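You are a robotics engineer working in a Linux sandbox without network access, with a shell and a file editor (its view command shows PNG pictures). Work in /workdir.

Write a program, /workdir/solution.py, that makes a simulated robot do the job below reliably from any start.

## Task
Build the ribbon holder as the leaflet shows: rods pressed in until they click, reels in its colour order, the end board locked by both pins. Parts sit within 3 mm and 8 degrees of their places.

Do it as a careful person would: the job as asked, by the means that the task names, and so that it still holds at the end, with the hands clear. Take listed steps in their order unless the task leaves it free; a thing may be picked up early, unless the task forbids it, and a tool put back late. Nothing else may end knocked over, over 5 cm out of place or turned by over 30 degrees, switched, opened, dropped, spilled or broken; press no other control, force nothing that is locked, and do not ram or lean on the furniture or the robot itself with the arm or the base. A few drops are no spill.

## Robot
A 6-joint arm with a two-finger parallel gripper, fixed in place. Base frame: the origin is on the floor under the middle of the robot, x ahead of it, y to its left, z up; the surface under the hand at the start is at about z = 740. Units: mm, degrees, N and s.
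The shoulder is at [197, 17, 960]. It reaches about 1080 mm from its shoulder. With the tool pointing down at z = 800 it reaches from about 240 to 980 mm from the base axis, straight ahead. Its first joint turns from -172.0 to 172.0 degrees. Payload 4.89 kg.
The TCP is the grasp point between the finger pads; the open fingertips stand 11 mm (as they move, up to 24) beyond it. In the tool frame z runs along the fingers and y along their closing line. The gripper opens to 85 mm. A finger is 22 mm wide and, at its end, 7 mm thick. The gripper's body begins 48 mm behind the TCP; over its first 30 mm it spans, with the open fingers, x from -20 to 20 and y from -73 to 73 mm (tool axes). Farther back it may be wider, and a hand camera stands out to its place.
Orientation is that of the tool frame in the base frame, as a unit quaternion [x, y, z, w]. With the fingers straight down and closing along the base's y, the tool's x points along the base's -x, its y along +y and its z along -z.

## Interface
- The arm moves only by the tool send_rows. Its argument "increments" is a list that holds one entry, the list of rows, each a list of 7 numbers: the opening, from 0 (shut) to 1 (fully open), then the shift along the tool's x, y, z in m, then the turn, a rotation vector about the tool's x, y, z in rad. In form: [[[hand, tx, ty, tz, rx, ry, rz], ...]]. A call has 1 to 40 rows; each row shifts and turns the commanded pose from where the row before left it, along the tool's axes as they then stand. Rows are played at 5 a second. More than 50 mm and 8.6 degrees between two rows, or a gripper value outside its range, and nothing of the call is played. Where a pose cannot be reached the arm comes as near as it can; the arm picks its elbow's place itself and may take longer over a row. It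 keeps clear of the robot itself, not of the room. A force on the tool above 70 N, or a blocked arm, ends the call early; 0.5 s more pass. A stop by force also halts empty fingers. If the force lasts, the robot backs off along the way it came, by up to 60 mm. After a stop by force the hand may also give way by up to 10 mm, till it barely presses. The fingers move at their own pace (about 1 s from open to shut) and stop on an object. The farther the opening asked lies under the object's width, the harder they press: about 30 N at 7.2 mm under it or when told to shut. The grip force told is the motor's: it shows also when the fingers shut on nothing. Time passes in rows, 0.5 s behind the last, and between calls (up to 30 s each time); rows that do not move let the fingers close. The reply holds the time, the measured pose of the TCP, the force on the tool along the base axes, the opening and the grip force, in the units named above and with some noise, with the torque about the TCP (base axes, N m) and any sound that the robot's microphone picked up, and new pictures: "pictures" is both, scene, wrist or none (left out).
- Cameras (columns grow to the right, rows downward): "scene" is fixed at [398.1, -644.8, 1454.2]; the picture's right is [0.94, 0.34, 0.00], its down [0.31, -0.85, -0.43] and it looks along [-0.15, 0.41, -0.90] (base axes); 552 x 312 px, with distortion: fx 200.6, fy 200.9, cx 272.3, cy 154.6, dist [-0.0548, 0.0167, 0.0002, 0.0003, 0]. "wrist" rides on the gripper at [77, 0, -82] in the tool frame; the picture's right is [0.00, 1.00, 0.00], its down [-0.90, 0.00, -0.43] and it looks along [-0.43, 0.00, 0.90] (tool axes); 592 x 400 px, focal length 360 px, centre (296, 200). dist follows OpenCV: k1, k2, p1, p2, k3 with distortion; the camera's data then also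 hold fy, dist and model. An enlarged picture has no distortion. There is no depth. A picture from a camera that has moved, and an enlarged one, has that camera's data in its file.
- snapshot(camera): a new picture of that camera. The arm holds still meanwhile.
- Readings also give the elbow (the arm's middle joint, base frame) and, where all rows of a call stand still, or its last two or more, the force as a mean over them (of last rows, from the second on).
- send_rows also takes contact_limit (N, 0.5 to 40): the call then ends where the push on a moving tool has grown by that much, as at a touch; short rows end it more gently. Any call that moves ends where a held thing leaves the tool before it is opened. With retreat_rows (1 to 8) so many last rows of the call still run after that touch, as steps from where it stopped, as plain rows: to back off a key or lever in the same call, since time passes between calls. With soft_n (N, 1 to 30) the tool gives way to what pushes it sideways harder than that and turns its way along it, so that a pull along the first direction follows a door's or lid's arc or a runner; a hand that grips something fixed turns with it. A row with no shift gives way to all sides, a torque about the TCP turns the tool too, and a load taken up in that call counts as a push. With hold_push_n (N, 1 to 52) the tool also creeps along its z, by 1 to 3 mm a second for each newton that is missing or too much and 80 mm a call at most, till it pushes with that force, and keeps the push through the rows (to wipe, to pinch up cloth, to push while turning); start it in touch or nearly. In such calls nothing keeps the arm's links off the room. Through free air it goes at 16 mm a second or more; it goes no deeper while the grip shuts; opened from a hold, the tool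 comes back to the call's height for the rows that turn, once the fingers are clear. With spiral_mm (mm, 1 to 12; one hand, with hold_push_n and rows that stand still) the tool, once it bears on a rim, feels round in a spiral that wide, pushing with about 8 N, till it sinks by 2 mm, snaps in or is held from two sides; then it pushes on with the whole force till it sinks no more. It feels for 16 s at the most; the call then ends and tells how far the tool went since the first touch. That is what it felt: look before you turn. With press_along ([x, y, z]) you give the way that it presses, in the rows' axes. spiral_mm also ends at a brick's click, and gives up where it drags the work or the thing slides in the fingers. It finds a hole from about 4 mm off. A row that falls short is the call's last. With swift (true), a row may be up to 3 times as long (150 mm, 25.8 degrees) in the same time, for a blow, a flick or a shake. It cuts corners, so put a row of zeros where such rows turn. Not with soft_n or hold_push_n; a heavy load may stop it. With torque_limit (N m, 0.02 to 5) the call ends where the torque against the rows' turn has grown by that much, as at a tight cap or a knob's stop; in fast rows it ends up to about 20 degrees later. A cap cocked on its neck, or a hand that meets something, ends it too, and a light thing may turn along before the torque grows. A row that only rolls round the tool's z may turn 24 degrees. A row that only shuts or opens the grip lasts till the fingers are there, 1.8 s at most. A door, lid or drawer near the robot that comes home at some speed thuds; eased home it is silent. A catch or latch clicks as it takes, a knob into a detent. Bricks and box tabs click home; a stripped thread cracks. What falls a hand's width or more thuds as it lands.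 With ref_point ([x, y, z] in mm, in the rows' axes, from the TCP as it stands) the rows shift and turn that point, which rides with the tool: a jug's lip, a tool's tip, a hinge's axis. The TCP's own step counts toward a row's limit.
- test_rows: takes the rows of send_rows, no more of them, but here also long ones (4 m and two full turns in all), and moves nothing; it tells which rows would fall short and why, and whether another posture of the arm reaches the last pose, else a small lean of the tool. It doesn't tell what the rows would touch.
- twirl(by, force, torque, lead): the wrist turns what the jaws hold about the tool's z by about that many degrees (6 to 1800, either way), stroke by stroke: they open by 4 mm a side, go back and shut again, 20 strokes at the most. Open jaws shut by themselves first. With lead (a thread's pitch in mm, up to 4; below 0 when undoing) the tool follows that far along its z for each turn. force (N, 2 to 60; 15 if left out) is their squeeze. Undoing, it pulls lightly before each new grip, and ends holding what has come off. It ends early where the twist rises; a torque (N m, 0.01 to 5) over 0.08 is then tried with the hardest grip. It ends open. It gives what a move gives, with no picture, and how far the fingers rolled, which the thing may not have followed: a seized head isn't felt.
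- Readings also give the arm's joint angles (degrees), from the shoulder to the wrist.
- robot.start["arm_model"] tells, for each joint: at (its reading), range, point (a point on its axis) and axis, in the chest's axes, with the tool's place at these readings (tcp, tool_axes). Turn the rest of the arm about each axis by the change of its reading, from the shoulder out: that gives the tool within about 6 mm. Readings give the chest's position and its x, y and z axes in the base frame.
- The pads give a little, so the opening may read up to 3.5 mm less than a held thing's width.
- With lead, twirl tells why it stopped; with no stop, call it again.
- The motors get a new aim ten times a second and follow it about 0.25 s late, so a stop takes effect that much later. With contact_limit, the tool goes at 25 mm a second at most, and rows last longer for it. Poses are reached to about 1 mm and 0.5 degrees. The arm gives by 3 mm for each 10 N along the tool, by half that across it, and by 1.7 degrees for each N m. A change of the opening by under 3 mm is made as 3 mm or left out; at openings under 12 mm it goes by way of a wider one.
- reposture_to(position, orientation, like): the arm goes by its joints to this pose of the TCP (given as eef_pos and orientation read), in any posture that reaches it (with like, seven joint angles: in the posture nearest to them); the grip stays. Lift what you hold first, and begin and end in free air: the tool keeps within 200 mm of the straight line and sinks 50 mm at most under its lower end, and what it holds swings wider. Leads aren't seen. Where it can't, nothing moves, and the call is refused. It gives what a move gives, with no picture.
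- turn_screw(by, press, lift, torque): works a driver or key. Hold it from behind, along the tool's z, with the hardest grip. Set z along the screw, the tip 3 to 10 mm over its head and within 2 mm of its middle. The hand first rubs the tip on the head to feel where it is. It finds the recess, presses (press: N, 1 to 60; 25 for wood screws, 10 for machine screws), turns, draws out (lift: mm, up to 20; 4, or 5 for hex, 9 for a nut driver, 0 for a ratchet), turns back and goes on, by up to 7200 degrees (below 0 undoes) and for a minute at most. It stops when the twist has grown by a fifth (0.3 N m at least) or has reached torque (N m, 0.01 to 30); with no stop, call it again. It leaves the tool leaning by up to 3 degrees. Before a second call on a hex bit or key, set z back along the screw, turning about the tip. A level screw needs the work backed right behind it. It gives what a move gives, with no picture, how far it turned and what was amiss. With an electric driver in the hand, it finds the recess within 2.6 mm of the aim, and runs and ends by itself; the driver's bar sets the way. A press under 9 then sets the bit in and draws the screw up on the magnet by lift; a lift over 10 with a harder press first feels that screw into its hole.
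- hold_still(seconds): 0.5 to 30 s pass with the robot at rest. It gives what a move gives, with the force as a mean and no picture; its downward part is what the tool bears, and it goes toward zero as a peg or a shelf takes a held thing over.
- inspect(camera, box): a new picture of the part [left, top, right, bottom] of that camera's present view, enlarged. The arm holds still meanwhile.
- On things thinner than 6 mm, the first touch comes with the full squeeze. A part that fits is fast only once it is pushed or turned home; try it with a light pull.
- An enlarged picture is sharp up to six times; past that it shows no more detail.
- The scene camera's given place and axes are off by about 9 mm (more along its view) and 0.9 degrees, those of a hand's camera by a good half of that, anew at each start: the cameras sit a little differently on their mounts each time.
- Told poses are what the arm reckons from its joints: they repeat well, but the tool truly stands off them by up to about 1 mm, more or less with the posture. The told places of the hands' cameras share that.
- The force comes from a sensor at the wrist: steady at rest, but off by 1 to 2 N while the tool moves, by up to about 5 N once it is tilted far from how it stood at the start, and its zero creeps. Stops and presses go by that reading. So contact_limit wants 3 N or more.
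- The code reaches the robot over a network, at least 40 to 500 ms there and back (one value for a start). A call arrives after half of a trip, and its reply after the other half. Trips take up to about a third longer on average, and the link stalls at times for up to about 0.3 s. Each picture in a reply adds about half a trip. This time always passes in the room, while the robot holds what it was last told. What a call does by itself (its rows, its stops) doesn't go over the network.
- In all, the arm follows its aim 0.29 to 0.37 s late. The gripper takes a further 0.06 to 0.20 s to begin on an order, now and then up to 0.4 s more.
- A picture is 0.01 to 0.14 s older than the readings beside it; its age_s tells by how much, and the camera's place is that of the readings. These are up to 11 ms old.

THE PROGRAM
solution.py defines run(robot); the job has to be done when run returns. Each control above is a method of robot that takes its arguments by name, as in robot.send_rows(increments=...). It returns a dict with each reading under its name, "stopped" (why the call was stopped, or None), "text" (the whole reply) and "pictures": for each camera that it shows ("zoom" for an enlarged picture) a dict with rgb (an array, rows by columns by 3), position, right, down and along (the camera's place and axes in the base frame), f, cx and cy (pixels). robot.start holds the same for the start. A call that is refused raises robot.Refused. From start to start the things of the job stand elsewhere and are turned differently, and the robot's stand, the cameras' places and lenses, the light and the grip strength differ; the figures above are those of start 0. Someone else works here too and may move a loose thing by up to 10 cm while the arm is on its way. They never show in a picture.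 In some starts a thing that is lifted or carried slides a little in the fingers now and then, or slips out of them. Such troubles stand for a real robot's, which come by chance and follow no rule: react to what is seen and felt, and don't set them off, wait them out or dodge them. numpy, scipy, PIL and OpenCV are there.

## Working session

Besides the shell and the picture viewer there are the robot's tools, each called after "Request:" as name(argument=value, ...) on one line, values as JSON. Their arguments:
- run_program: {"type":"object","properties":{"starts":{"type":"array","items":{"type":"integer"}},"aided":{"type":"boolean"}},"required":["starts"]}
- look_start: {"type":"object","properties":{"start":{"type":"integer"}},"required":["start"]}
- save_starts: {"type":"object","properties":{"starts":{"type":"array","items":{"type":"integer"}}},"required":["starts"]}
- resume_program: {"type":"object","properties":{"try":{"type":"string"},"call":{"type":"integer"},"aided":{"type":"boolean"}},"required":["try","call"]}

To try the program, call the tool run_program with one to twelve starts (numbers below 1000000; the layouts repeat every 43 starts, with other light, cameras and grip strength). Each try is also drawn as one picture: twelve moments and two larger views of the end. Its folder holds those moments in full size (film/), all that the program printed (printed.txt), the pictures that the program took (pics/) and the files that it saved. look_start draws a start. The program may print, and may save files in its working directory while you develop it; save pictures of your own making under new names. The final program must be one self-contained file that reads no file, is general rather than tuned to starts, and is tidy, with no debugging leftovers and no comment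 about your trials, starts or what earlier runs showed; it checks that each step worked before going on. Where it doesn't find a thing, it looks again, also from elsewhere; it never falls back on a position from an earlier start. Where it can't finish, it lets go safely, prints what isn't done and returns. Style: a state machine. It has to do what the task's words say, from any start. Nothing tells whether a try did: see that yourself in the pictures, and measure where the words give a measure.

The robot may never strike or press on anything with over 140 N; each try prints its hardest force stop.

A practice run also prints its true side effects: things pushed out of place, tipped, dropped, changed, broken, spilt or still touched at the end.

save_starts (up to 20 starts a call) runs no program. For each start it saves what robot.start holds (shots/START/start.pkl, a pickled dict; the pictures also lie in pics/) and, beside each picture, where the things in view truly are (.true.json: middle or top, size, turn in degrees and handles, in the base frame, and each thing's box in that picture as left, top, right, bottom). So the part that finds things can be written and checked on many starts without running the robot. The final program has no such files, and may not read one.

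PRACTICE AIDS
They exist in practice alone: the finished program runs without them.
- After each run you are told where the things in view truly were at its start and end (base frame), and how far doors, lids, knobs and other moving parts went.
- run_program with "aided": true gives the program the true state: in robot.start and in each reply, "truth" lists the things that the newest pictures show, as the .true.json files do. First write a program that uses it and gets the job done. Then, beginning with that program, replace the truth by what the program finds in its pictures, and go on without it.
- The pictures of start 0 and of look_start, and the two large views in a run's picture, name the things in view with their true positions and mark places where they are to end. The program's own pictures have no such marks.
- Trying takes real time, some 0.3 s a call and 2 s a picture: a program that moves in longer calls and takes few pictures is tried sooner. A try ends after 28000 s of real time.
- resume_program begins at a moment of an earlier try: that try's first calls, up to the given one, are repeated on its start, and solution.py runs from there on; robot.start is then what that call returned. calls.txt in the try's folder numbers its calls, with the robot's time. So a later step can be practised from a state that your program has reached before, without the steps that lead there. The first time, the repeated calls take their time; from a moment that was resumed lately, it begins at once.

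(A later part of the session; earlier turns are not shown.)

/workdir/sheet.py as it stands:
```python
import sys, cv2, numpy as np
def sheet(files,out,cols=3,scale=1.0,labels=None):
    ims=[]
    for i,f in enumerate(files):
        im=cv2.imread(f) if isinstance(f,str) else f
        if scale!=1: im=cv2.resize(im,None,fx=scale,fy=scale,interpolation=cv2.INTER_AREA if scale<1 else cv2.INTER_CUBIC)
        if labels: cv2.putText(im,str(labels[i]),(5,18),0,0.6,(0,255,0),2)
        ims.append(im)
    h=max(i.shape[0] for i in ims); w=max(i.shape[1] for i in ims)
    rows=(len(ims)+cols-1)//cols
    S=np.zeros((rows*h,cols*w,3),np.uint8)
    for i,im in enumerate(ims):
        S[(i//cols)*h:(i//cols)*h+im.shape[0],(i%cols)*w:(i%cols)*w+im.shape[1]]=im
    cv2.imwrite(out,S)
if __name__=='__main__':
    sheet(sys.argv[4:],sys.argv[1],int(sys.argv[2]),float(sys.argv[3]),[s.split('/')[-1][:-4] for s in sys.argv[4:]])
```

```bash
cd /workdir && cat src/h_job.py
```

```text
# ---------------------------------------------------------------- the job

MOST_TRIES = 8
# kind: how far a part may be seen to stand out of its place
SLACK = {"rod": 3.0, "reel": 8.0, "board": 1.8, "pin": 4.0}


class NoWay(Exception):
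    """The arm has no clear way to a pose."""


class Job:
    """A state machine: each state is a method that returns the next state."""

    def __init__(self, robot):
        self.arm, self.lens = Arm(robot), Lens()
        self.steps, self.room = leaflet_steps(), None
        self.overview, self.last_seen = [], None
        self.step = self.thing = self.grasp = self.held = self.mounting = self.site = None
        self.proud, self.jams, self.bumps = 0.0, 0, 0

    def run(self):
        state = self.seek_holder
        while state is not None:
            try:
                state = state()
            except Slipped:
                state = self.after_slip
            except (Bumped, NoWay):
                state = self.after_bump

    # ------------------------------------------------------------ moving and looking

    def shot(self):
        return Shot(self.arm.reply["pictures"]["wrist"], self.arm.pose, self.arm.width, self.lens)

    def hand(self):
        """Points over the hand and what it holds, in the tool frame."""
        points = hand_points(self.arm.width)
        return points if self.held is None else np.r_[points, self.held.at(self.thing.shape.extremes)]

    def arm_fits(self, pose):
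        angles = self.arm.kinematics.solve(pose)
        if angles is None or self.room.leaflet is None:
            return angles is not None
        return LEAFLET.at(self.room.leaflet).distance(self.arm.kinematics.links(angles)).min() > 65

    def route(self, goal, then=()):
        """Poses that lead up, across at the lowest clear height and down to the goal, or None."""
        arm, start, bodies, points = self.arm, self.arm.aim, self.room.bodies(), self.hand()
        if not self.arm_fits(goal):
            return None
        refusals = 0
        for height in np.arange(min(start.p[2], goal.p[2]), max(start.p[2], goal.p[2], 1080) + 20, 20):
            first, last = (Pose((*pose.p[:2], max(pose.p[2], height)), pose.R) for pose in (start, goal))
            across = arm.swing(first, last, 40)
            swept = (pose.at(points) for pose in [first] + across)
            if not all(clearance(bodies, hand) > 14 and hand[:, 2].min() > TABLE_Z + 55 for hand in swept):
                continue
            up = arm.steps(start, first, 25) + [first] if first.p[2] > start.p[2] + 0.5 else []
            down = [last, last] + arm.steps(last, goal, 25) if last.p[2] > goal.p[2] + 0.5 else []
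            if all(clearance(bodies, pose.at(points)) > 1 for pose in down) and all(map(self.arm_fits, across[::2])):
                if arm.allows(up + across + down + list(then)):
                    return up + across + down
                refusals += 1
                if refusals == 3:
                    break
        return None

    def go(self, goal, pictures="none"):
        poses = self.route(goal)
        if poses is None:
            raise NoWay()
        self.arm.glide(poses, 1, pictures)

    def look_at(self, target, distance, yaws, pitches=(5, 20, -12, 35)):
        """A shot of the target from the first of these directions that the arm can take, or None."""
        facing = heading(-self.room.holder.R[:, 0])
        bodies = self.room.bodies()
        for yaw in yaws:
            for pitch in pitches:
                goal = viewpoint(target, distance, facing + yaw, pitch)
                poses = self.route(goal) if clearance(bodies, goal.at(self.hand())) > 25 else None
                if poses is not None:
                    self.arm.glide(poses, 1, "wrist")
                    return self.shot()
        return None

    # ------------------------------------------------------------ planning

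    def mounting_for(self, held, margin):
        """How the present part, so held, goes into its place with the hand clear of all else; or None."""
        bodies, holder = self.room.bodies(self.thing), self.room.holder
        on, _, off = OPENINGS[self.step.shape.kind]
        for mounting in mountings(self.step):
            outside, entry = way_in(self.step.shape, mounting)
            tools = [holder * mounting.shifted(shift) * held.inv() for shift in (0, entry / 4, entry / 2, entry, outside)]
            checks = [(tools[0], off)] + [(tool, on) for tool in tools]
            if all(clearance(bodies, tool.at(hand_points(opening))) > margin for tool, opening in checks):
                if self.arm_fits(tools[0]) and self.arm_fits(tools[-1]):
                    return mounting
        return None

    def grasps(self):
        """Yields (pose of the part, hold) for the ways to take the present part that also serve to mount it."""
        kind, bodies = self.thing.shape.kind, self.room.bodies(self.thing)
        on, wide, _ = OPENINGS[kind]
        ways, shut, spread = holds(kind), hand_points(on), hand_points(wide)
        options = sorted(((a + b, pose, k) for a, pose in likenesses(self.thing, self.room.holder)
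                          for k, (b, _) in enumerate(ways)), key=lambda option: option[0])
        for margin, tight in ((4.0, 1.2), (1.0, 0.3)):
            mountable = {}
            for _, pose, k in options:
                tool = pose * ways[k][1]
                if tool.R[2, 2] > -0.66 or abs(tool.R[2, 1]) > 0.4 or mountable.get(k) is False:
                    continue
                swept = np.concatenate([tool.at(shut)] + [tool.at(spread) + rise * UP for rise in (0, 12, 28, 48)])
                if swept[:, 2].min() < TABLE_Z + 0.8 or distance_to(bodies, swept).min() < margin:
                    continue
                if k not in mountable:
                    mountable[k] = self.mounting_for(ways[k][1].inv(), tight) is not None
                if mountable[k] and self.arm_fits(tool):
                    yield pose, ways[k][1]

    # ------------------------------------------------------------ states: getting to know the room

    def seek_holder(self):
        arm, centre = self.arm, self.arm.kinematics.centre
        bearing = reel_bearing(arm.reply["pictures"]["scene"], centre)
        bearing = heading(arm.pose.p - centre) if bearing is None else bearing
        for reach, aside in grid((500, 620), (0, -35, 35, -70, 70)):
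            goal = Pose(centre + rot_z(bearing + aside) @ (reach, 0, 1050), hand_down(bearing + aside))
            poses = arm.swing(arm.aim, goal, 40)
            if arm.allows(poses):
                arm.glide(poses, 1, "wrist")
                shot = self.shot()
                holder = find_holder(shot)
                if holder is not None:
                    self.room, self.overview = Room(Pose((*holder.p[:2], TABLE_Z), holder.R)), [shot]
                    return self.calibrate
        return self.finish

    def calibrate(self):
        """Looks at the holder from several sides, to learn its pose and how the camera sits."""
        room, shots = self.room, self.overview
        shots += [self.look_at(room.holder.at((65, 90, 0)), 460, (-80, -50, 0))]
        room.leaflet = find_leaflet([shot for shot in shots if shot], room.holder)
        middle = room.holder.at((65, 0, 30))
        for yaw, pitches in ((-55, (5, 15)), (0, (-15, -5)), (55, (5, -5)), (0, (25, 15))):
            shots.append(self.look_at(middle, 290, (yaw, 0.6 * yaw), pitches))
        shots.append(self.look_at(middle, 230, (0,), (0, 10)))
        shots[:] = [shot for shot in shots if shot]
        guess = Guess(room.holder, (15, 15, 4), (0.1, 0.1, 3))
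        room.holder = fit_edges(shots[1:], HOLDER, guess, (16, 12, 9, 6, 4, 3, 2, 2), lens=self.lens)
        self.lens.balance = white_balance(shots, room.holder)
        for shot in shots:
            shot.colours.clear()
        return self.survey

    def survey(self):
        room = self.room
        views = (((-200, -30), 370, (0, -30, 30)), ((230, 60), 380, (0, -40, -80)), ((390, 0), 380, (-85, -120, -50, 180)))
        shots = [self.look_at(room.holder.at((*spot, 30)), distance, yaws, (-5, 10, 25)) for spot, distance, yaws in views]
        shots = [shot for shot in shots if shot]
        room.leaflet = find_leaflet(self.overview + shots, room.holder) or room.leaflet
        board = room.discover(BOARD, shots)
        if board is not None:
            room.note_rest(board.pose)
        for step in sorted(self.steps, key=lambda step: step.shape.kind != "reel"):
            if step.shape is not BOARD:
                room.discover(step.shape, self.overview[:1] + shots)
        return self.next_step

    # ------------------------------------------------------------ states: taking a part

    def next_step(self):
        self.step = next((step for step in self.steps if not step.done), None)
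        if self.step is None:
            return self.finish
        self.step.tries += 1
        return self.locate if self.step.tries <= MOST_TRIES else self.finish

    def locate(self):
        """Takes a close look, from the side, at where the part was last seen."""
        room, shape = self.room, self.step.shape
        self.thing = next((thing for thing in room.loose if thing.shape is shape), None)
        if self.thing is None:
            return self.search
        yaws = {"board": (-50, -130, 50, 0), "reel": (-35, 35, 0, -70)}.get(shape.kind, (-75, 75, -110, -40, 0, 180))
        shot = self.look_at(self.thing.pose.p, 215, yaws)
        return self.approach if shot is None or room.confirm(self.thing, shot) else self.lose(shot)

    def lose(self, shot):
        """The part is not where it was: look for it in that shot, else elsewhere."""
        self.room.loose.remove(self.thing)
        self.last_seen = self.thing.pose.p
        return self.next_step if self.room.discover(self.step.shape, [shot]) else self.search

    def search(self):
        """Looks over the table, outward from where the part was last seen."""
        room, shape = self.room, self.step.shape
        near = room.holder.at((-200 if shape.kind == "reel" else 330, 0, 0)) if self.last_seen is None else self.last_seen
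        near = np.array([*near[:2], TABLE_Z + 20])
        spots = room.holder.at(grid((-380, -170, 40, 250, 460), (-150, 110), [20]))
        views = [(near, 320, -20), (near, 320, -100), (near, 320, 60)]
        views += [(spot, 340, 0) for spot in sorted(spots, key=lambda spot: np.linalg.norm(spot - near))]
        shots, self.last_seen = [], None
        for spot, distance, yaw in views:
            shot = self.look_at(spot, distance, yaw + np.array([0, -40, 40, -90, 90, 180]))
            shots = shots[-1:] + [shot] * (shot is not None)
            if shot is not None and room.discover(shape, shots):
                return self.next_step
        return self.finish

    def approach(self):
        """Goes to just above the part and looks again, till the hand stands right."""
        arm, thing = self.arm, self.thing
        arm.opening = OPENINGS[thing.shape.kind][1]
        for _, (pose, grasp) in zip(range(25), self.grasps()):
            above = (pose * grasp).shifted(48 * UP)
            poses = self.route(above, arm.steps(above, pose * grasp, 8))
            if poses is not None:
                break
        else:
            return self.finish
        thing.pose, self.grasp = pose, grasp
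        for _ in range(3):
            arm.glide(poses, 1, "wrist")
            shot = self.shot()
            if not self.room.confirm(thing, shot):
                return self.lose(shot)
            above = (thing.pose * grasp).shifted(48 * UP)
            distance, angle = above.gap(arm.pose)
            if distance < 5 and angle < 20:
                return self.take
            if distance > 25 or angle > 20:
                break
            poses = arm.steps(arm.aim, above, 10)
        return self.next_step

    def take(self):
        arm, thing = self.arm, self.thing
        on, wide, _ = OPENINGS[thing.shape.kind]
        tool = thing.pose * self.grasp
        above = tool.shifted(42 * UP)
        arm.move(above)
        if arm.feel(tool, 5) or arm.pose.gap(tool)[0] < 2.5:
            arm.grip(0)
            if abs(arm.width - on) < 3.5:
                off = arm.pose.local(tool.p) * (1, 0, 1)
                self.room.loose.remove(thing)
                self.held, arm.held_width, self.jams = self.grasp.inv().shifted(off), arm.width, 0
                arm.move(arm.aim.shifted(22 * UP), pace=8)
                return self.carry
            arm.grip(wide)
        arm.move(above)
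        return self.next_step

    def put_down(self):
        """Sets the held part down, to take it anew: a rod or the board on the plate, others where they were."""
        arm, room, thing = self.arm, self.room, self.thing
        place = thing.pose
        if thing.shape is ROD:
            place = room.holder * Pose((80, self.step.place.p[1], PLATE_TOP + 6))
        elif thing.shape is BOARD:
            place = room.holder * Pose((140, 0, PLATE_TOP + 36))
        tools = [place * Pose(R=rot_z(flip)) * self.held.inv() for flip in (0, 180)[:1 + (thing.shape is not PIN)]]
        for tool in sorted(tools, key=lambda tool: tool.gap(arm.pose)[1]):
            poses = self.route(tool.shifted(20 * UP))
            if poses is not None:
                arm.glide(poses, 1)
                arm.feel(tool.shifted(-6 * UP), 4, 1.5)
                self.release()
                room.loose.insert(0, thing)
                return self.next_step
        return self.finish

    def release(self):
        """Opens the fingers a little and draws them off the part."""
        arm = self.arm
        arm.move(arm.pose)
        self.thing.pose, self.thing.shots, self.held = arm.pose * self.held, [], None
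        arm.grip(OPENINGS[self.thing.shape.kind][2])
        arm.move(arm.aim * Pose((0, 0, -45)), pace=10)

    # ------------------------------------------------------------ states: mounting it

    def tool_at(self, shift):
        """The tool pose that has the held part at that shift from its place."""
        return self.site * self.mounting.shifted(np.array(shift, float)) * self.held.inv()

    def off_place(self):
        """The held part's present shift from its place."""
        return self.site.local((self.arm.pose * self.held).p) - self.mounting.p

    def measure(self, shot):
        """Finds in one shot how the part lies in the fingers, and the holder behind it. Returns the agreement."""
        shape, tool = self.thing.shape, shot.tool
        share, pose = find_in_hand(shot, shape, tool * self.held)
        self.held = tool.inv() * pose
        others = [thing.body for thing in self.room.mounted] + [shape.at(pose)]
        guess = Guess(self.room.holder, (0.7, 0.7, 0.5), (0.05, 0.05, 0.15))
        self.site = fit_edges([shot], HOLDER, guess, (4, 3, 2), others)
        return share

    def carry(self):
        """Brings the part before its place and measures it there, till the two agree."""
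        shape, self.site = self.step.shape, self.room.holder
        for _ in range(3):
            self.mounting = self.mounting_for(self.held, 1.2) or self.mounting_for(self.held, 0.0)
            if self.mounting is None:
                break
            outside, entry = way_in(shape, self.mounting)
            self.go(self.tool_at(outside), "wrist")
            if self.measure(self.shot()) < 0.35:
                break
            distance, angle = self.tool_at(outside).gap(self.arm.pose)
            if distance < 4 and angle < 3:
                self.arm.trim(self.tool_at(entry))
                return getattr(self, "fit_" + shape.kind)
        return self.put_down

    def fit_rod(self):
        arm = self.arm
        arm.feel(self.tool_at((6, 0, 0)), 11, 3)
        if self.off_place()[0] > 10:
            return self.back_off
        self.step.clicked = "snap" in arm.heard
        arm.feel(self.tool_at((-6, 0, 0)), 24, 3)
        self.step.clicked |= "snap" in arm.heard
        return self.let_go

    def fit_reel(self):
        self.arm.feel(self.tool_at((0, 0, 0)), 8)
        return self.back_off if self.off_place()[0] > 5 else self.let_go

    def fit_board(self):
        """Stands the board on the plate and grips it anew, which sets it level, then slides it over the rods."""
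        arm = self.arm
        ahead = way_in(BOARD, self.mounting)[1][0]
        if arm.feel(self.tool_at((ahead, 0, -7)), 4, 1):
            return self.back_off
        arm.grip(OPENINGS["board"][0] + 5)
        arm.grip(0)
        arm.held_width = arm.width
        self.held = arm.pose.inv() * self.site * self.mounting.shifted(self.off_place() * (1, 1, 0))
        arm.trim(self.tool_at((ahead, 0, 0.4)))
        arm.feel(self.tool_at((0, 0, 0.4)), 10, 3)
        return self.back_off if self.off_place()[0] > 5 else self.let_go

    def fit_pin(self):
        arm = self.arm
        arm.feel(self.tool_at((0, 0, -5)), 8, 1.5)
        return self.back_off if self.off_place()[2] > 5 else self.let_go

    def back_off(self):
        """The part did not go in: draws it out again, to measure it again or to take it anew."""
        self.jams += 1
        entry = way_in(self.step.shape, self.mounting)[1]
        self.arm.feel(self.tool_at(self.off_place() * (1 + self.step.inward) - self.step.inward * np.abs(entry)), 20)
        return self.carry if self.jams < 3 else self.put_down

    def let_go(self):
        self.release()
        return self.check

    def check(self):
        """Looks whether the part is in its place, and how far it stands out of it."""
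        room, step = self.room, self.step
        for yaws in ((0, -30, 30), (-60, 60, -90)):
            shot = self.look_at(room.holder.at(step.place.p), 215, yaws)
            proud = None if shot is None else room.stands_proud(step, shot)
            if proud is not None:
                break
        else:
            self.last_seen = self.thing.pose.p
            return self.search
        self.proud = proud
        if proud > SLACK[step.shape.kind] or (step.shape is ROD and not step.clicked and not step.pressed):
            return self.press
        self.thing.pose, step.done = room.holder * step.place, True
        room.mounted.append(self.thing)
        return self.next_step

    def press(self):
        """Pushes the part the rest of its way with the shut fingers."""
        arm, step = self.arm, self.step
        step.tries += 1
        if step.tries > MOST_TRIES:
            return self.finish
        arm.grip(0)
        home, inward = self.room.holder * pusher(step), self.room.holder.R @ step.inward
        before = home.shifted(-(self.proud + 8) * inward)
        self.go(before.shifted(45 * UP))
        arm.feel(before, 5)
        force, beyond = (38, 13) if step.shape is ROD else (10, 1)
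        arm.feel(home.shifted(beyond * inward), force, 3)
        step.clicked, step.pressed = step.clicked or "snap" in arm.heard, True
        arm.move(before, before.shifted(45 * UP))
        return self.check

    # ------------------------------------------------------------ states: trouble, and the end

    def after_slip(self):
        """The part has left the fingers: it may have stayed on its way in, else it lies near."""
        arm, thing = self.arm, self.thing
        thing.pose, thing.shots, self.held = arm.pose * self.held, [], None
        self.last_seen = thing.pose.p
        arm.feel(arm.aim.shifted(45 * UP), 15)
        arm.grip(OPENINGS[thing.shape.kind][1])
        at_holder = np.linalg.norm(self.room.holder.local(thing.pose.p)[1:] - self.step.place.p[1:]) < 12
        return self.check if at_holder else self.search

    def after_bump(self):
        """A move has failed: rises clear and tries the step again."""
        self.bumps += 1
        if self.room is None or self.step is None or self.bumps > 6:
            return self.finish
        self.arm.feel(self.arm.aim.shifted(40 * UP), 15)
        return self.next_step if self.held is None else self.carry if self.bumps % 2 else self.put_down

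    def finish(self):
        """Leaves nothing in the hand, lifts it clear and tells how the job stands."""
        arm = self.arm
        if self.held is not None:
            arm.held_width = None
            arm.feel(Pose((*arm.aim.p[:2], TABLE_Z + 10), arm.aim.R), 4, 3)
            self.release()
        arm.feel(Pose((*arm.aim.p[:2], max(arm.aim.p[2], TABLE_Z + 200)), arm.aim.R), 10)
        missing = [step.name for step in self.steps if not step.done]
        print("Not done: " + ", ".join(missing) if missing else "The ribbon holder is built.")
        return None


def run(robot):
    Job(robot).run()
```

```bash
cd /workdir && cat tmp/tail.py && cat tmp/dev.py && cat odd.py && cat tmp/m2.py && ls runs && ls runs/019 && ls runs/019/* | head -40
```

```text
# ---- development only
import pickle, time, re
np.set_printoptions(suppress=True, linewidth=200, precision=1)
_LOG = []; _out = open('trace.txt', 'w')
def say(*a):
    print(*a, file=_out, flush=True)
_run = run
def run(robot):
    job = Job(robot); now = {'state': ''}
    def traced(name):
        f = getattr(Job, name)
        def g(self):
            now['state'] = name; t0 = time.process_time()
            say(f"[{self.arm.reply['time_s']:.0f}s c{calls[0]}] {name} {self.step.name if self.step else ''}")
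            try:
                return f(self)
            except Exception as e:
                say('   EXC', type(e).__name__, self.arm.stopped, self.arm.heard); raise
        g.__name__ = name
        setattr(Job, name, g)
    calls = [0]
    for n in ('send_rows', 'test_rows', 'snapshot', 'inspect', 'hold_still'):
        def wrapped(f=getattr(robot, n), n=n, **k):
            calls[0] += 1
            r = f(**k)
            if n == 'send_rows' and (r.get('stopped') or 'heard' in r['text'] or 'contact_limit' in k or 'hold_push_n' in k):
                H = job.room.holder if job.room else Pose()
                say('     rows', len(k['increments'][0]), 'lim', k.get('contact_limit'), 'tcp', H.local(r['eef_pos']), 'off', None if job.held is None or job.mounting is None else job.site.local((Pose(r['eef_pos'], Rotation.from_quat(r['orientation']).as_matrix()) * job.held).p) - job.mounting.p, 'F', np.array(r['ft_force']) @ H.R, 'w', r['gripper_width'], (r.get('stopped') or '')[:70], [l for l in r['text'].splitlines() if l.startswith(('heard', 'spiral', 'felt'))])
            return r
        setattr(robot, n, wrapped)
    import inspect as _i
    for name, f in list(vars(Job).items()):
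        if callable(f) and len(_i.signature(f).parameters) == 1 and name not in ('run', 'shot', 'hand', 'grasps', '__init__', 'off_place', 'release'):
            traced(name)
    _shot = Job.shot
    def shot(self):
        r = self.arm.reply; p = dict(r['pictures']['wrist']); p['rgb'] = cv2.imencode('.png', p['rgb'])[1]
        room = self.room
        _LOG.append(dict(tag=now['state'], step=self.step.name if self.step else '', pic=p, eef=r['eef_pos'], quat=r['orientation'], width=r['gripper_width'], truth=r.get('truth'), call=calls[0],
                         mount=(self.lens.mount.p, self.lens.mount.R), balance=self.lens.balance, held=None if self.held is None else (self.held.p, self.held.R),
                         holder=room and (room.holder.p, room.holder.R), things=room and [(t.shape.kind, t.shape.colour, t.pose.p, t.pose.R, t in room.mounted) for t in room.loose + room.mounted]))
        return _shot(self)
    Job.shot = shot
    def truth_near(p, kind):
        ts = [t for t in job.arm.reply.get('truth') or [] if kind in t['name'].split() and 'rest' not in t['name'] and 'cradle' not in t['name']]
        if not ts: return ''
        t = min(ts, key=lambda t: np.linalg.norm(np.array(t['centre']) - p))
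        return f"true-est {(np.array(t['centre']) - p) @ job.room.holder.R} tilt {t['tilt']}"
    _confirm = Room.confirm
    def confirm(self, thing, shot):
        b = thing.pose; ok = _confirm(self, thing, shot)
        say('     confirm', ok, thing.shape.kind, self.holder.local(thing.pose.p), 'moved', np.round(b.gap(thing.pose), 1), 'axis', (thing.pose.R[:, 0] @ self.holder.R * 57.3), truth_near(thing.pose.p, thing.shape.kind))
        return ok
    Room.confirm = confirm
    _discover = Room.discover
    def discover(self, shape, shots):
        t = _discover(self, shape, shots)
        say('     discover', shape.kind, shape.colour, t and (self.holder.local(t.pose.p), len(t.shots), (t.pose.R[:, 0] @ self.holder.R * 57.3)))
        return t
    Room.discover = discover
    _measure = Job.measure
    def measure(self, shot):
        b = self.held; r = _measure(self, shot)
        say('     measure', np.round(r, 2), 'shift', self.held.p - b.p, 'turn', np.degrees(rotvec_of(self.held.R @ b.R.T)), 'holder', self.room.holder.local(self.site.at((100, 0, 30))) - (100, 0, 30), 'w', self.arm.width, truth_near((shot.tool * self.held).p, self.thing.shape.kind))
        return r
    Job.measure = measure
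    _sp = Room.stands_proud
    def sp(self, step, shot):
        r = _sp(self, step, shot)
        say('     proud', r if r is None else round(r, 1), truth_near(self.holder.at(step.place.p), step.shape.kind))
        return r
    Room.stands_proud = sp
    try:
        job.run()
    finally:
        pickle.dump(_LOG, open('log.pkl', 'wb'))
        say('cpu', time.process_time())
import sys,pickle,time,glob,json; sys.path.insert(0,'/workdir')
src=''.join(open(f).read() for f in sorted(glob.glob('/workdir/src/[a-y]_*.py')))
exec(compile(src,'all','exec'))
from sheet import sheet
def load(run,lens=None,via_tool=False):
    lens=lens or Lens(); out=[]
    for l in pickle.load(open(f'/workdir/runs/{run}/log.pkl','rb')):
        p=dict(l['pic']); p['rgb']=cv2.imdecode(p['rgb'],1)
        s=Shot(p,Pose(l['eef'],Rotation.from_quat(l['quat']).as_matrix()),l['width'],lens)
        if via_tool: s.told=Pose((s.tool*CAMERA).p,s.told.R)
        s.raw=p['rgb']; s.tag=l['tag']; s.truth=l['truth']; s.log=l; out.append(s)
    return out,lens
def draw(s,items,im=None):
    im=s.raw[...,::-1].copy() if im is None else im
    for shape,pose,*col in items:
        _,px,_,ol=visible_edges(s,shape,pose)
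        for p,o in zip(px,ol): cv2.circle(im,tuple((p*4).round().astype(int).tolist()),3,col[0] if col else (0,255,0) if o else (255,255,0),-1,cv2.LINE_AA,2)
    return im
RUNS=[0,2,4,6,8,9,11,14,22,28,29,36]
import os
def calibrated(n):
    sh,lens=load(f'010_start{n}')
    f=f'/workdir/tmp/cal{n}.pkl'
    if os.path.exists(f):
        a,b,c,d=pickle.load(open(f,'rb')); lens.mount=Pose(a,b); H=Pose(c,d)
    else:
        H=[h for h in (find_holder(s) for s in sh if s.tag=='find') if h is not None][0]
        H.p[2]=740
        H=fit_edges([s for s in sh if s.tag in('cal','work')],HOLDER,Guess(H,(15,15,4),(.1,.1,3)),(16,12,9,6,4,3,2,2),lens=lens)
        pickle.dump((lens.mount.p,lens.mount.R,H.p,H.R),open(f,'wb'))
    things={}
    for s in sh:
        for t in s.truth or []: things[t['name'],tuple(t['centre'])]=t
    return sh,lens,H,list(things.values())
WID=dict((c,w) for c,w,_,_ in REELS)
SH={c:reel_shape(c,w) for c,w in WID.items()}
def true_item(t):
    n=t['name']; c=np.array(t['centre'],float)
    if 'ribbon reel' in n: return SH[n.split()[0]],Pose(c,rot_z(t['yaw']+98))
    if n=='locking pin': return PIN,Pose(c,rot_y(-90))
    if n=='holder rod': return ROD,Pose(c,rot_z(t['yaw']+180))
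    if n=='end board': return BOARD,Pose(c,rot_z(t['yaw']))
    return None,None
def crop(s,items,centre,half=55,Z=4,count=120):
    c=s.project(centre).round().astype(int); x0,y0=np.clip(c-half,0,s.size-2*half)
    im=cv2.resize(s.raw[y0:y0+2*half,x0:x0+2*half,::-1],None,fx=Z,fy=Z,interpolation=cv2.INTER_CUBIC)
    for shape,pose in items:
        _,px,nr,ol=visible_edges(s,shape,pose,count=count)
        for p,o in zip(px,ol): cv2.circle(im,tuple((((p-(x0,y0))+0.5)*Z-0.5).round().astype(int).tolist()),1,(0,255,0) if o else (255,255,0),-1)
    return im
def load2(run):
    out=[]
    for l in pickle.load(open(f'/workdir/runs/{run}/log.pkl','rb')):
        p=dict(l['pic']); p['rgb']=cv2.imdecode(p['rgb'],1)
        out.append((l,p))
    lens=Lens(); lens.mount=Pose(*out[-1][0]['mount']); lens.balance=out[-1][0]['balance']
    shots=[]
    for l,p in out:
        s=Shot(p,Pose(l['eef'],Rotation.from_quat(l['quat']).as_matrix()),l['width'],lens)
        s.raw=p['rgb']; s.tag=l['tag']; s.step=l['step']; s.truth=l['truth']; s.log=l
        s.held=l['held'] and Pose(*l['held']); s.H=l['holder'] and Pose(*l['holder'])
        s.things=[(shape_of(k,c),Pose(p_,R),m) for k,c,p_,R,m in l['things'] or []]
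        shots.append(s)
    return shots
def shape_of(kind,colour=None):
    return {'rod':ROD,'pin':PIN,'board':BOARD}.get(kind) or SH[colour]
def step_shape(name):
    return shape_of(name.split()[1],name.split()[0])
def draw2(s,items,Z=1.5):
    im=cv2.resize(s.raw[...,::-1],None,fx=Z,fy=Z,interpolation=cv2.INTER_CUBIC)
    for shape,pose,*col in items:
        _,px,nr,ol=visible_edges(s,shape,pose)
        for p,o in zip(px,ol): cv2.circle(im,tuple((((p+0.5)*Z-0.5)*4).round().astype(int).tolist()),4,col[0] if col else (0,255,0) if o else (255,255,0),-1,cv2.LINE_AA,2)
    return im
np.set_printoptions(suppress=True,linewidth=170,precision=1)
import sys,re,glob
import numpy as np
def nums(s): return [float(x) for x in re.findall(r'-?\d+\.?\d*(?:e-?\d+)?',s)]
for d in sorted(sum((glob.glob(f'/workdir/runs/{a}*') for a in sys.argv[1:]),[]),key=lambda d:(d.split('/')[-1][:3],int(d.split('start')[-1]))):
    try: L=open(d+'/trace.txt').read().splitlines()
    except FileNotFoundError: continue
    print('==',d.split('/')[-1], L[-1][:12], L[-2][:30]); state=''
    for l in L:
        if l.startswith('['):
            state=l
            if re.search(r'\] (search|back_off|put_down|press|after_\w+|shove|upend\w*) ',l): print('  ',l)
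        elif 'confirm False' in l or 'EXC' in l or 'proud None' in l or ('discover' in l and (l.strip().endswith('None') and 'survey' in state or not 'survey' in state and not l.strip().endswith('None'))) or 'thud' in l or 'NOTE' in l: print('  ',state[:40],'|',l.strip()[:170])
        elif 'measure' in l:
            n=nums(l.split('measure')[1])
            te=nums(l.split('true-est')[1])[:3] if 'true-est' in l else [0]
            if n[0]<0.5 or max(map(abs,n[1:4]))>3 or max(map(abs,n[4:7]))>3 or max(map(abs,te))>2.6: print('  ',state[:40],'|',l.strip()[:170])
        elif 'confirm True' in l and 'true-est' in l and 'approach' in state:
            te=nums(l.split('true-est')[1])[:3]
            if max(map(abs,te))>2.5: print('  ',state[:40],'|',l.strip()[:170])
exec(open('/workdir/tmp/dev.py').read())
def truth_of(s,shape,p):
    ts=[t for t in s.truth if shape.kind in t['name'] and 'rest' not in t['name'] and 'cradle' not in t['name']]
    return min(ts,key=lambda t:np.linalg.norm(t['centre']-p))
for run in sys.argv[1:]:
    for s in load2(run):
        if s.tag!='carry': continue
        shape=step_shape(s.step); e=s.tool*s.held; t=truth_of(s,shape,e.p); A=s.tool.R
        out=f"{run[-7:]} {s.step:12s} true {(t['centre']-e.p)@A} t{t['tilt']}"
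        for pr in ((4,0.6,0.5),(4,4,8)):
            t0=time.time(); a,p=search_in_hand(s,shape,e,*pr)
            out+=f" | {a:.2f} {(p.p-e.p)@A} {np.degrees(rotvec_of(p.R@e.R.T))@A} {time.time()-t0:.1f}s"
        print(out)
002_start1
005_start7
006_start7
007_start7
008_start7
009_start7
010_start0
010_start11
010_start14
010_start2
010_start22
010_start28
010_start29
010_start36
010_start4
010_start6
010_start8
010_start9
011_start0
012_start0
013_start0
014_start0
015_start7
016_start2
016_start4
016_start7
017_start7
018_start7
019_start1
019_start2
019_start3
019_start5
019_start6
019_start8
020_start6ls: cannot access 'runs/019': No such file or directory
```

View /workdir/start0/pics/000_scene.png

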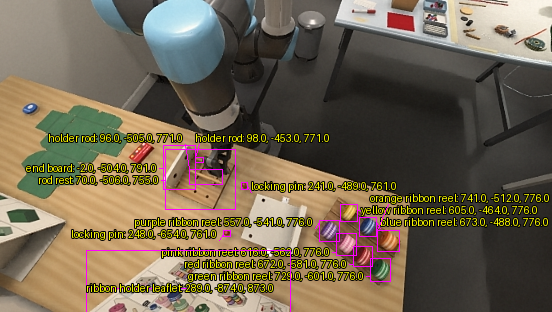

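```bash
cd /workdir && cat runs/019_start3/trace.txt | cut -c1-190 | head -120
```

```text
[0s c0] seek_holder 
[3s c2] calibrate 
[19s c14] survey 
     discover board white (array([455.1, -80.6,  41.9]), 1, array([-56.7,  -0.6,  -8.4]))
     discover reel purple (array([-91.1, -76.5,  35.8]), 2, array([ 49.3, -29.2,   1.9]))
     discover reel orange (array([-278.3,  -66.2,   34.4]), 1, array([ 49.5, -28.8,   0.1]))
     discover reel pink None
     discover reel red (array([-196.4,  -12.7,   35. ]), 1, array([ 49.2, -29.4,   0.2]))
     discover reel yellow (array([-154.1, -140.7,   35.7]), 2, array([ 49.5, -28.8,   0.8]))
     discover reel green (array([-249.2,   18.6,   32.4]), 1, array([ 49.1, -29.6,   0.2]))
     discover reel blue (array([-215.9, -103. ,   35.6]), 2, array([ 49.2, -29.4,   0.2]))
     discover rod pale wood (array([ 341.4, -155. ,   28.9]), 2, array([-57.3,  -0.8,  -0.7]))
     discover rod pale wood (array([ 349.8, -101.7,   30.9]), 2, array([-57.3,  -0.5,  -0. ]))
     discover pin red (array([302. ,  85.9,  20.8]), 2, array([ 0.5, -0.9, 57.3]))
     discover pin red (array([222.6, 132.8,  18.5]), 2, array([-0. , -0.1, 57.3]))
[29s c20] next_step 
[29s c20] locate far rod
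     confirm True rod [ 349.9 -153.5   31.8] moved [  9.1 179.4] axis [57.3  0.2  0.8] true-est [ 0.9 -0.6 -0.7] tilt 90
[42s c22] approach far rod
     confirm True rod [ 349.7 -153.8   32.2] moved [0.6 0.2] axis [57.3  0.1  1.1] true-est [ 1.1 -0.3 -1.1] tilt 90
[45s c24] take far rod
     rows 10 lim 5 tcp [ 350.3 -153.3   47.9] off None F [-0.1 -0.3  0.5] w 34.3  []
[53s c28] carry far rod
     measure 0.9 shift [-0.2  0.7  1. ] turn [ 0.1 -0.3  0. ] holder [-0.5 -0.5 -0.1] w 11.5 true-est [1.9 1.  0.1] tilt 91
[62s c33] fit_rod far rod
     rows 5 lim 11 tcp [61.8 38.1 67.7] off [ 5.9 -0.3 -0.9] F [ 1.2 -1.5 -1.1] w 11.5  []
     rows 5 lim 24 tcp [54.7 38.3 67.9] off [-1.  -0.2 -0.6] F [16.5 -3.8  1.2] w 11.5  ['heard: snap']
[66s c35] let_go far rod
[70s c38] check far rod
     proud -0.1 true-est [ 1.7  0.  -1.2] tilt 90
[72s c40] next_step far rod
[72s c40] locate near rod
     confirm True rod [ 349.3 -101.3   31.8] moved [  1.1 179.9] axis [57.3  0.4 -0.1] true-est [ 1.4 -0.7 -0.9] tilt 90
[75s c42] approach near rod
     confirm True rod [ 349.3 -101.7   32.1] moved [0.4 0.3] axis [57.3  0.1  0. ] true-est [ 1.4 -0.4 -1.1] tilt 90
[79s c44] take near rod
     rows 10 lim 5 tcp [ 349.6 -101.6   47.8] off None F [-0.   0.1  0.2] w 34.3  []
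[86s c48] carry near rod
     measure 0.9 shift [-0.1  0.7  0.4] turn [0.1 0.2 0.2] holder [-0.3 -0.2  0.7] w 11.5 true-est [ 1.8  1.1 -1.1] tilt 90
[94s c52] fit_rod near rod
     rows 5 lim 11 tcp [ 61.6 -38.3  68.8] off [ 5.9 -0.8 -0.1] F [ 0.7 -0.5 -0.2] w 11.5  []
     rows 5 lim 24 tcp [ 54.7 -37.9  68.1] off [-0.8 -0.4 -0.7] F [15.3 -3.3 -0.8] w 11.5  ['heard: snap']
[97s c54] let_go near rod
[102s c57] check near rod
     proud 0.1 true-est [ 1.9  0.  -1. ] tilt 90
[104s c59] next_step near rod
[104s c59] locate purple reel
     confirm True reel [-91.9 -76.3  36.4] moved [1.  1.8] axis [ 49.  -29.6   0.2] true-est [ 1.5  0.8 -1.6] tilt 90
[106s c61] approach purple reel
     confirm True reel [-92.  -76.3  36.2] moved [0.2 0.1] axis [ 49.  -29.7   0.2] true-est [ 1.6  0.8 -1.4] tilt 90
[108s c63] take purple reel
     rows 10 lim 5 tcp [-87.9 -78.7  44. ] off None F [ 0.7  0.2 -0.1] w 70.0  []
[116s c67] carry purple reel
     measure 0.65 shift [-0.8  0.5  0.3] turn [-0.1  1.  -0.1] holder [-1.   0.1  0.2] w 53.5 true-est [ 2.2  0.2 -1.6] tilt 91
[125s c72] fit_reel purple reel
     rows 27 lim 8 tcp [22.5 40.2 60.1] off [-0.2  0.2  0.2] F [ 0.3 -0.9  0.6] w 53.5  []
[132s c73] let_go purple reel
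[136s c76] check purple reel
     proud -0.8 true-est [ 1.4 -0.1 -2.2] tilt 90
[138s c78] next_step purple reel
[138s c78] locate orange reel
     confirm True reel [-278.9  -66.9   32.8] moved [1.8 1.2] axis [ 49.1 -29.6   0.9] true-est [2.4 0.8 1.5] tilt 90
[141s c80] approach orange reel
     confirm True reel [-278.3  -67.3   35.2] moved [2.5 0.5] axis [ 49.1 -29.4   0.7] true-est [ 1.8  1.2 -0.9] tilt 90
[143s c82] take orange reel
     rows 10 lim 5 tcp [-273.9  -69.6   42.8] off None F [ 0.5  0.3 -0.4] w 70.3  []
[151s c86] carry orange reel
     measure 0.67 shift [-0.3  0.5 -0.2] turn [0.1 0.3 0.2] holder [-0.6 -0.1  0.1] w 53.5 true-est [ 2.   0.2 -1.4] tilt 90
[161s c91] fit_reel orange reel
     rows 20 lim 8 tcp [57.1 39.3 58.3] off [-0.1 -0.4 -0.7] F [-0.1 -0.3  0.2] w 53.5  []
[166s c92] let_go orange reel
[170s c95] check orange reel
     proud -0.9 true-est [ 1.8  0.  -2.2] tilt 90
[172s c97] next_step orange reel
[172s c97] locate pink reel
[172s c97] search pink reel
     discover reel pink (array([-145.7,  -43.8,   36.8]), 1, array([ 49. , -29.7,   0.4]))
[174s c99] next_step pink reel
[174s c99] locate pink reel
     confirm True reel [-145.8  -43.9   37.1] moved [0.2 0.1] axis [ 48.9 -29.8   0.3] true-est [ 1.3  1.2 -2.5] tilt 90
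[176s c101] approach pink reel
     confirm True reel [-146.1  -44.1   36.7] moved [0.6 0.2] axis [ 48.9 -29.8   0.5] true-est [ 1.6  1.5 -2.1] tilt 90
[178s c103] take pink reel
     rows 10 lim 5 tcp [-141.8  -46.2   45.2] off None F [0.6 0.  0. ] w 70.0  []
[186s c107] carry pink reel
     measure 0.63 shift [0.2 0.6 0.7] turn [-0.1  0.4  0.1] holder [-0.8  0.   0.2] w 53.5 true-est [ 2.3  0.3 -1.1] tilt 90
[195s c112] fit_reel pink reel
     rows 13 lim 8 tcp [91.7 40.7 60.5] off [-0.2  0.5 -0.5] F [ 0.6 -0.5  0.4] w 53.5  []
[199s c113] let_go pink reel
[203s c116] check pink reel
     proud -1.2 true-est [ 1.2  0.1 -2.1] tilt 90
[205s c118] next_step pink reel
[205s c118] locate red reel
     confirm True reel [-196.6  -13.2   36.1] moved [1.2 0.5] axis [ 48.9 -29.8   0.2] true-est [ 1.9  0.3 -1.7] tilt 90
[208s c120] approach red reel
     confirm True reel [-196.7  -13.6   36.4] moved [0.6 0.3] axis [ 48.9 -29.9   0.5] true-est [ 2.1  0.8 -2. ] tilt 90
[210s c122] take red reel
     rows 10 lim 5 tcp [-192.7  -15.7   44.6] off None F [0.8 0.1 0. ] w 70.3  []
[218s c126] carry red reel
     measure 0.71 shift [-0.9  0.5  1.1] turn [0.2 1.1 0.8] holder [-0.6  0.1  0.4] w 53.5 true-est [ 2.5  0.3 -1.8] tilt 90
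[227s c131] fit_reel red reel
     rows 26 lim 8 tcp [ 23.  -38.8  60.6] off [ 1.4 -0.  -0.4] F [ 2.8 -2.4  1.7] w 53.5  []
[233s c132] let_go red reel
[238s c135] check red reel
     proud 4.3 true-est [ 5.9 -0.1 -2. ] tilt 90
[240s c137] next_step red reel
[240s c137] locate yellow reel
     confirm True reel [-154.6 -141.    36. ] moved [0.6 1. ] axis [ 49.2 -29.4   0.1] true-est [ 1.4  0.4 -1.2] tilt 90
[242s c139] approach yellow reel
     confirm True reel [-154.8 -141.4   35.7] moved [0.6 0.4] axis [ 49.1 -29.5   0.1] true-est [ 1.6  0.7 -0.9] tilt 90
[244s c141] take yellow reel
     rows 10 lim 5 tcp [-150.2 -143.9   43.2] off None F [0.7 0.1 0. ] w 70.3  []
[252s c145] carry yellow reel
     measure 0.64 shift [-0.4  0.6 -0.5] turn [0.  1.2 0.2] holder [-0.6  0.2  0.6] w 53.5 true-est [ 1.9  0.1 -1.8] tilt 90
[262s c150] fit_reel yellow reel
     rows 22 lim 8 tcp [ 45.1 -38.4  59.1] off [ 0.8 -0.1 -0.2] F [ 1.5 -2.  -0.2] w 53.5  []
[267s c151] let_go yellow reel
[271s c154] check yellow reel
     proud 0.3 true-est [ 2. -0. -2.] tilt 90
[273s c156] next_step yellow reel
```

```bash
cd /workdir && python3 odd.py 019 | cut -c1-200; nproc; free -g; ls shots | head -60
```

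```text
== 019_start1 cpu 24.56855      rows 12 lim 10 tcp [133. 
   [81s c42] approach near rod | confirm True rod [ 274.6 -153.8   31.4] moved [1.1 0.2] axis [ 55.3 -14.9   0.6] true-est [ 2.7  0.2 -0.3] tilt 90
   [368s c193] locate end board | confirm False board [ 388.3 -109.3   52.3] moved [0. 0.] axis [ 55.4 -14.7   0.1] true-est [ -2.1 -16.   -0.6] tilt 0
   [368s c193] locate end board | discover board white (array([ 384.1, -126.1,   52.6]), 1, array([ 55.4, -14.5,  -0.3]))
   [421s c220] approach far pin | confirm False pin [301.5  84.8  21.9] moved [0. 0.] axis [-0.  -1.1 57.3] true-est [ 1.3 -0.3 -0.5] tilt 0
   [421s c220] approach far pin | discover pin red (array([302.6,  84.7,  23.6]), 1, array([ 0.4, -0.3, 57.3]))
   [431s c224] approach far pin | confirm False pin [402.4 141.3  23.3] moved [0. 0.] axis [-0.5  0.1 57.3] true-est [ 1.3  0.4 -1.3] tilt 0
   [431s c224] approach far pin | discover pin red (array([403.4, 141.9,  24.1]), 1, array([ 0.1, -0.3, 57.3]))
   [478s c245] locate near pin | confirm False pin [403.4 141.9  24.1] moved [0. 0.] axis [ 0.1 -0.3 57.3] true-est [ 0.3 -0.1 -2.1] tilt 0
   [478s c245] locate near pin | discover pin red (array([401.8, 141. ,  23.6]), 1, array([ 0.2, -1.1, 57.3]))
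   [484s c249] approach near pin | confirm False pin [402.4 140.4  25.2] moved [0. 0.] axis [ 0.1 -0.7 57.3] true-est [ 1.3  1.4 -3.2] tilt 0
   [484s c249] approach near pin | discover pin red (array([403.3, 142.2,  24. ]), 1, array([-0. , -0.3, 57.3]))
== 019_start2 cpu 23.44684      rows 13 lim 10 tcp [131.5
== 019_start3 cpu 26.23728      rows 12 lim 10 tcp [132.8
   [19s c14] survey  | discover reel pink None
   [172s c97] search pink reel
   [172s c97] search pink reel | discover reel pink (array([-145.7,  -43.8,   36.8]), 1, array([ 49. , -29.7,   0.4]))
   [334s c192] locate end board | confirm False board [455.1 -80.6  41.9] moved [0. 0.] axis [-56.7  -0.6  -8.4] true-est [ -6.5 -18.1   9.3] tilt 0
   [334s c192] locate end board | discover board white (array([448. , -98.3,  52. ]), 1, array([-57.3,  -0.3,   0. ]))
   [339s c196] approach end board | confirm True board [448.8 -98.2  54.5] moved [2.5 0.5] axis [-57.3  -0.3   0.5] true-est [-0.2 -0.4 -3.3] tilt 0
   [354s c202] carry end board | measure 0.59 shift [-0.9  0.5  4.3] turn [-0.2 -2.1  0.2] holder [-0.2  0.4  0.1] w 11.9 true-est [1.2 1.3 0.8] tilt 0
   [410s c230] carry far pin | measure 0.68 shift [-4.1  0.5  5. ] turn [-0.5  2.  -0.2] holder [0.5 0.8 0.2] w 17.5 true-est [-1.6 -1.1  6. ] tilt 1
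   [415s c232] put_down far pin
   [432s c240] approach far pin | confirm True pin [299.6  84.7  23.4] moved [ 8.6 10.3] axis [ 0.7  1.3 57.3] true-est [ 1.5 -0.9 -3. ] tilt 0
   [432s c240] approach far pin | confirm True pin [300.   84.9  23.1] moved [ 0.5 14.3] axis [-0.2  0.4 57.3] true-est [ 1.1 -1.2 -2.8] tilt 0
== 019_start5 cpu 25.51134      rows 13 lim 10 tcp [132.7
   [337s c207] carry end board | measure 0.62 shift [ 0.4 -0.3  4.4] turn [-0.   0.6  0.1] holder [-0.7  0.1  0.3] w 12.0 true-est [-0.3 -1.   4.4] tilt 0
   [337s c207] carry end board | measure 0.61 shift [0.  0.2 0.1] turn [ 0.   0.  -0.1] holder [-0.2  0.4  0.4] w 12.0 true-est [-0.8 -0.7  4.4] tilt 1
   [412s c247] approach near pin | confirm True pin [377.7 -19.4  24.1] moved [0.9 5. ] axis [-0.5 -0.  57.3] true-est [-0.8  0.5  2.8] tilt 0
== 019_start6 cpu 53.10919      rows 23 lim 10 tcp [ 76.5
   [48s c28] carry far rod | measure 0.93 shift [-0.3  0.1 -1.5] turn [-0.  -3.   0.4] holder [-0.6  0.2  0.3] w 11.6 true-est [ 0.9  1.1 -2.7] tilt 90
   [58s c34] back_off far rod
   [68s c41] back_off far rod
   [78s c48] back_off far rod
   [79s c49] put_down far rod
   [117s c73] locate near rod | confirm False rod [-12.5   7.    6.3] moved [0. 0.] axis [ 0.1 57.3  0.3] true-est [68.1 31.9 46. ] tilt 90
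   [119s c75] search near rod
   [119s c75] search near rod | discover rod pale wood (array([-170.1,  -34.4,   31.5]), 1, array([-57.3,  -1.8,   0.1]))
   [156s c93] approach near rod | confirm False rod [-180.7  -33.9   28.4] moved [0. 0.] axis [57.3  2.1 -0.1] true-est [236.3  72.8  23.9] tilt 90
   [159s c95] search near rod
   [159s c95] search near rod | discover rod pale wood (array([-177.8,  -25.4,    8.7]), 1, array([-57.2,  -2.4,   0.4]))
   [176s c103] locate near rod | confirm False rod [-177.8  -25.4    8.7] moved [0. 0.] axis [-57.2  -2.4   0.4] true-est [233.4  64.2  43.6] tilt 90
   [176s c103] locate near rod | discover rod pale wood (array([-179.6,  -35.5,   31.8]), 1, array([-57.2,  -2.7,   0.2]))
   [182s c107] approach near rod | confirm False rod [-183.8  -39.4   39.5] moved [0. 0.] axis [57.2  2.7 -0.1] true-est [239.4  78.2  12.8] tilt 90
   [185s c109] search near rod
   [185s c109] search near rod | discover rod pale wood (array([ 342.8, -175.3,    4.3]), 1, array([-57.2,  -3.8,   0.1]))
   [225s c129] locate near rod | confirm False rod [ 342.8 -175.3    4.3] moved [0. 0.] axis [-57.2  -3.8   0.1] true-est [16.4  3.7 25. ] tilt 90
   [225s c129] locate near rod | discover rod pale wood (array([ 358.7, -171.7,   29.4]), 1, array([-57.2,  -3.9,   0.2]))
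   [250s c145] back_off near rod
   [251s c146] carry near rod | measure 0.93 shift [-0.   0.  -0.2] turn [ 0.  -0.1 -0.1] holder [0.1 0.3 0.4] w 11.6 true-est [ 0.7  1.1 -3.1] tilt 87
   [260s c152] back_off near rod
   [270s c159] back_off near rod
   [272s c160] put_down near rod
   [295s c174] carry near rod | measure 0.87 shift [-0.1 -0.  -2.3] turn [-0.  -2.   0.5] holder [0.3 0.3 0.6] w 11.6 true-est [ 0.6  1.  -2.8] tilt 90
   [302s c178] back_off near rod
   [311s c184] back_off near rod
   [321s c191] back_off near rod
   [322s c192] put_down near rod
   [346s c206] carry near rod | measure 0.86 shift [ 0.2  0.2 -2.5] turn [-0.  -2.4  0.5] holder [0.1 0.1 0.4] w 11.6 true-est [ 0.9  1.5 -3.1] tilt 89
   [354s c212] back_off near rod
   [356s c213] carry near rod | measure 0.88 shift [ 0.  -0.1  0. ] turn [-0.  -0.2 -0.1] holder [0.2 0.4 0.3] w 11.6 true-est [ 0.7  1.  -3. ] tilt 86
   [364s c219] back_off near rod
   [366s c220] carry near rod | measure 0.9 shift [-0.   0.2 -0.2] turn [ 0.  -0.2 -0.1] holder [0.1 0.1 0.3] w 11.6 true-est [ 0.4  1.4 -3.5] tilt 87
   [374s c226] back_off near rod
   [376s c227] put_down near rod
== 019_start8 cpu 27.32870      rows 13 lim 10 tcp [132.1
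   [71s c42] approach near rod | confirm True rod [288.9  -2.8  31.3] moved [13.7  0.2] axis [ 56.1 -11.5   0.5] true-est [-14.7   3.8   1.1] tilt 90
   [102s c62] press near rod
   [373s c229] approach far pin | confirm True pin [310.4 107.9  25.1] moved [1.4 6.9] axis [-0.1 -1.3 57.3] true-est [-0.5  0.   2.6] tilt 0
   [408s c248] approach near pin | confirm True pin [261.3 117.8  24.7] moved [ 0.3 14.1] axis [ 0.1 -1.9 57.3] true-est [ 0.5 -0.2  2.7] tilt 0
2
               total        used        free      shared  buff/cache   available
Mem:               3           0           3           0           0           3
Swap:              0           0           0
0
1
10
11
12
13
14
15
16
17
18
19
2
20
21
22
23
24
25
26
27
28
29
3
30
31
32
33
34
35
36
37
38
39
4
40
41
42
5
6
7
8
9
```

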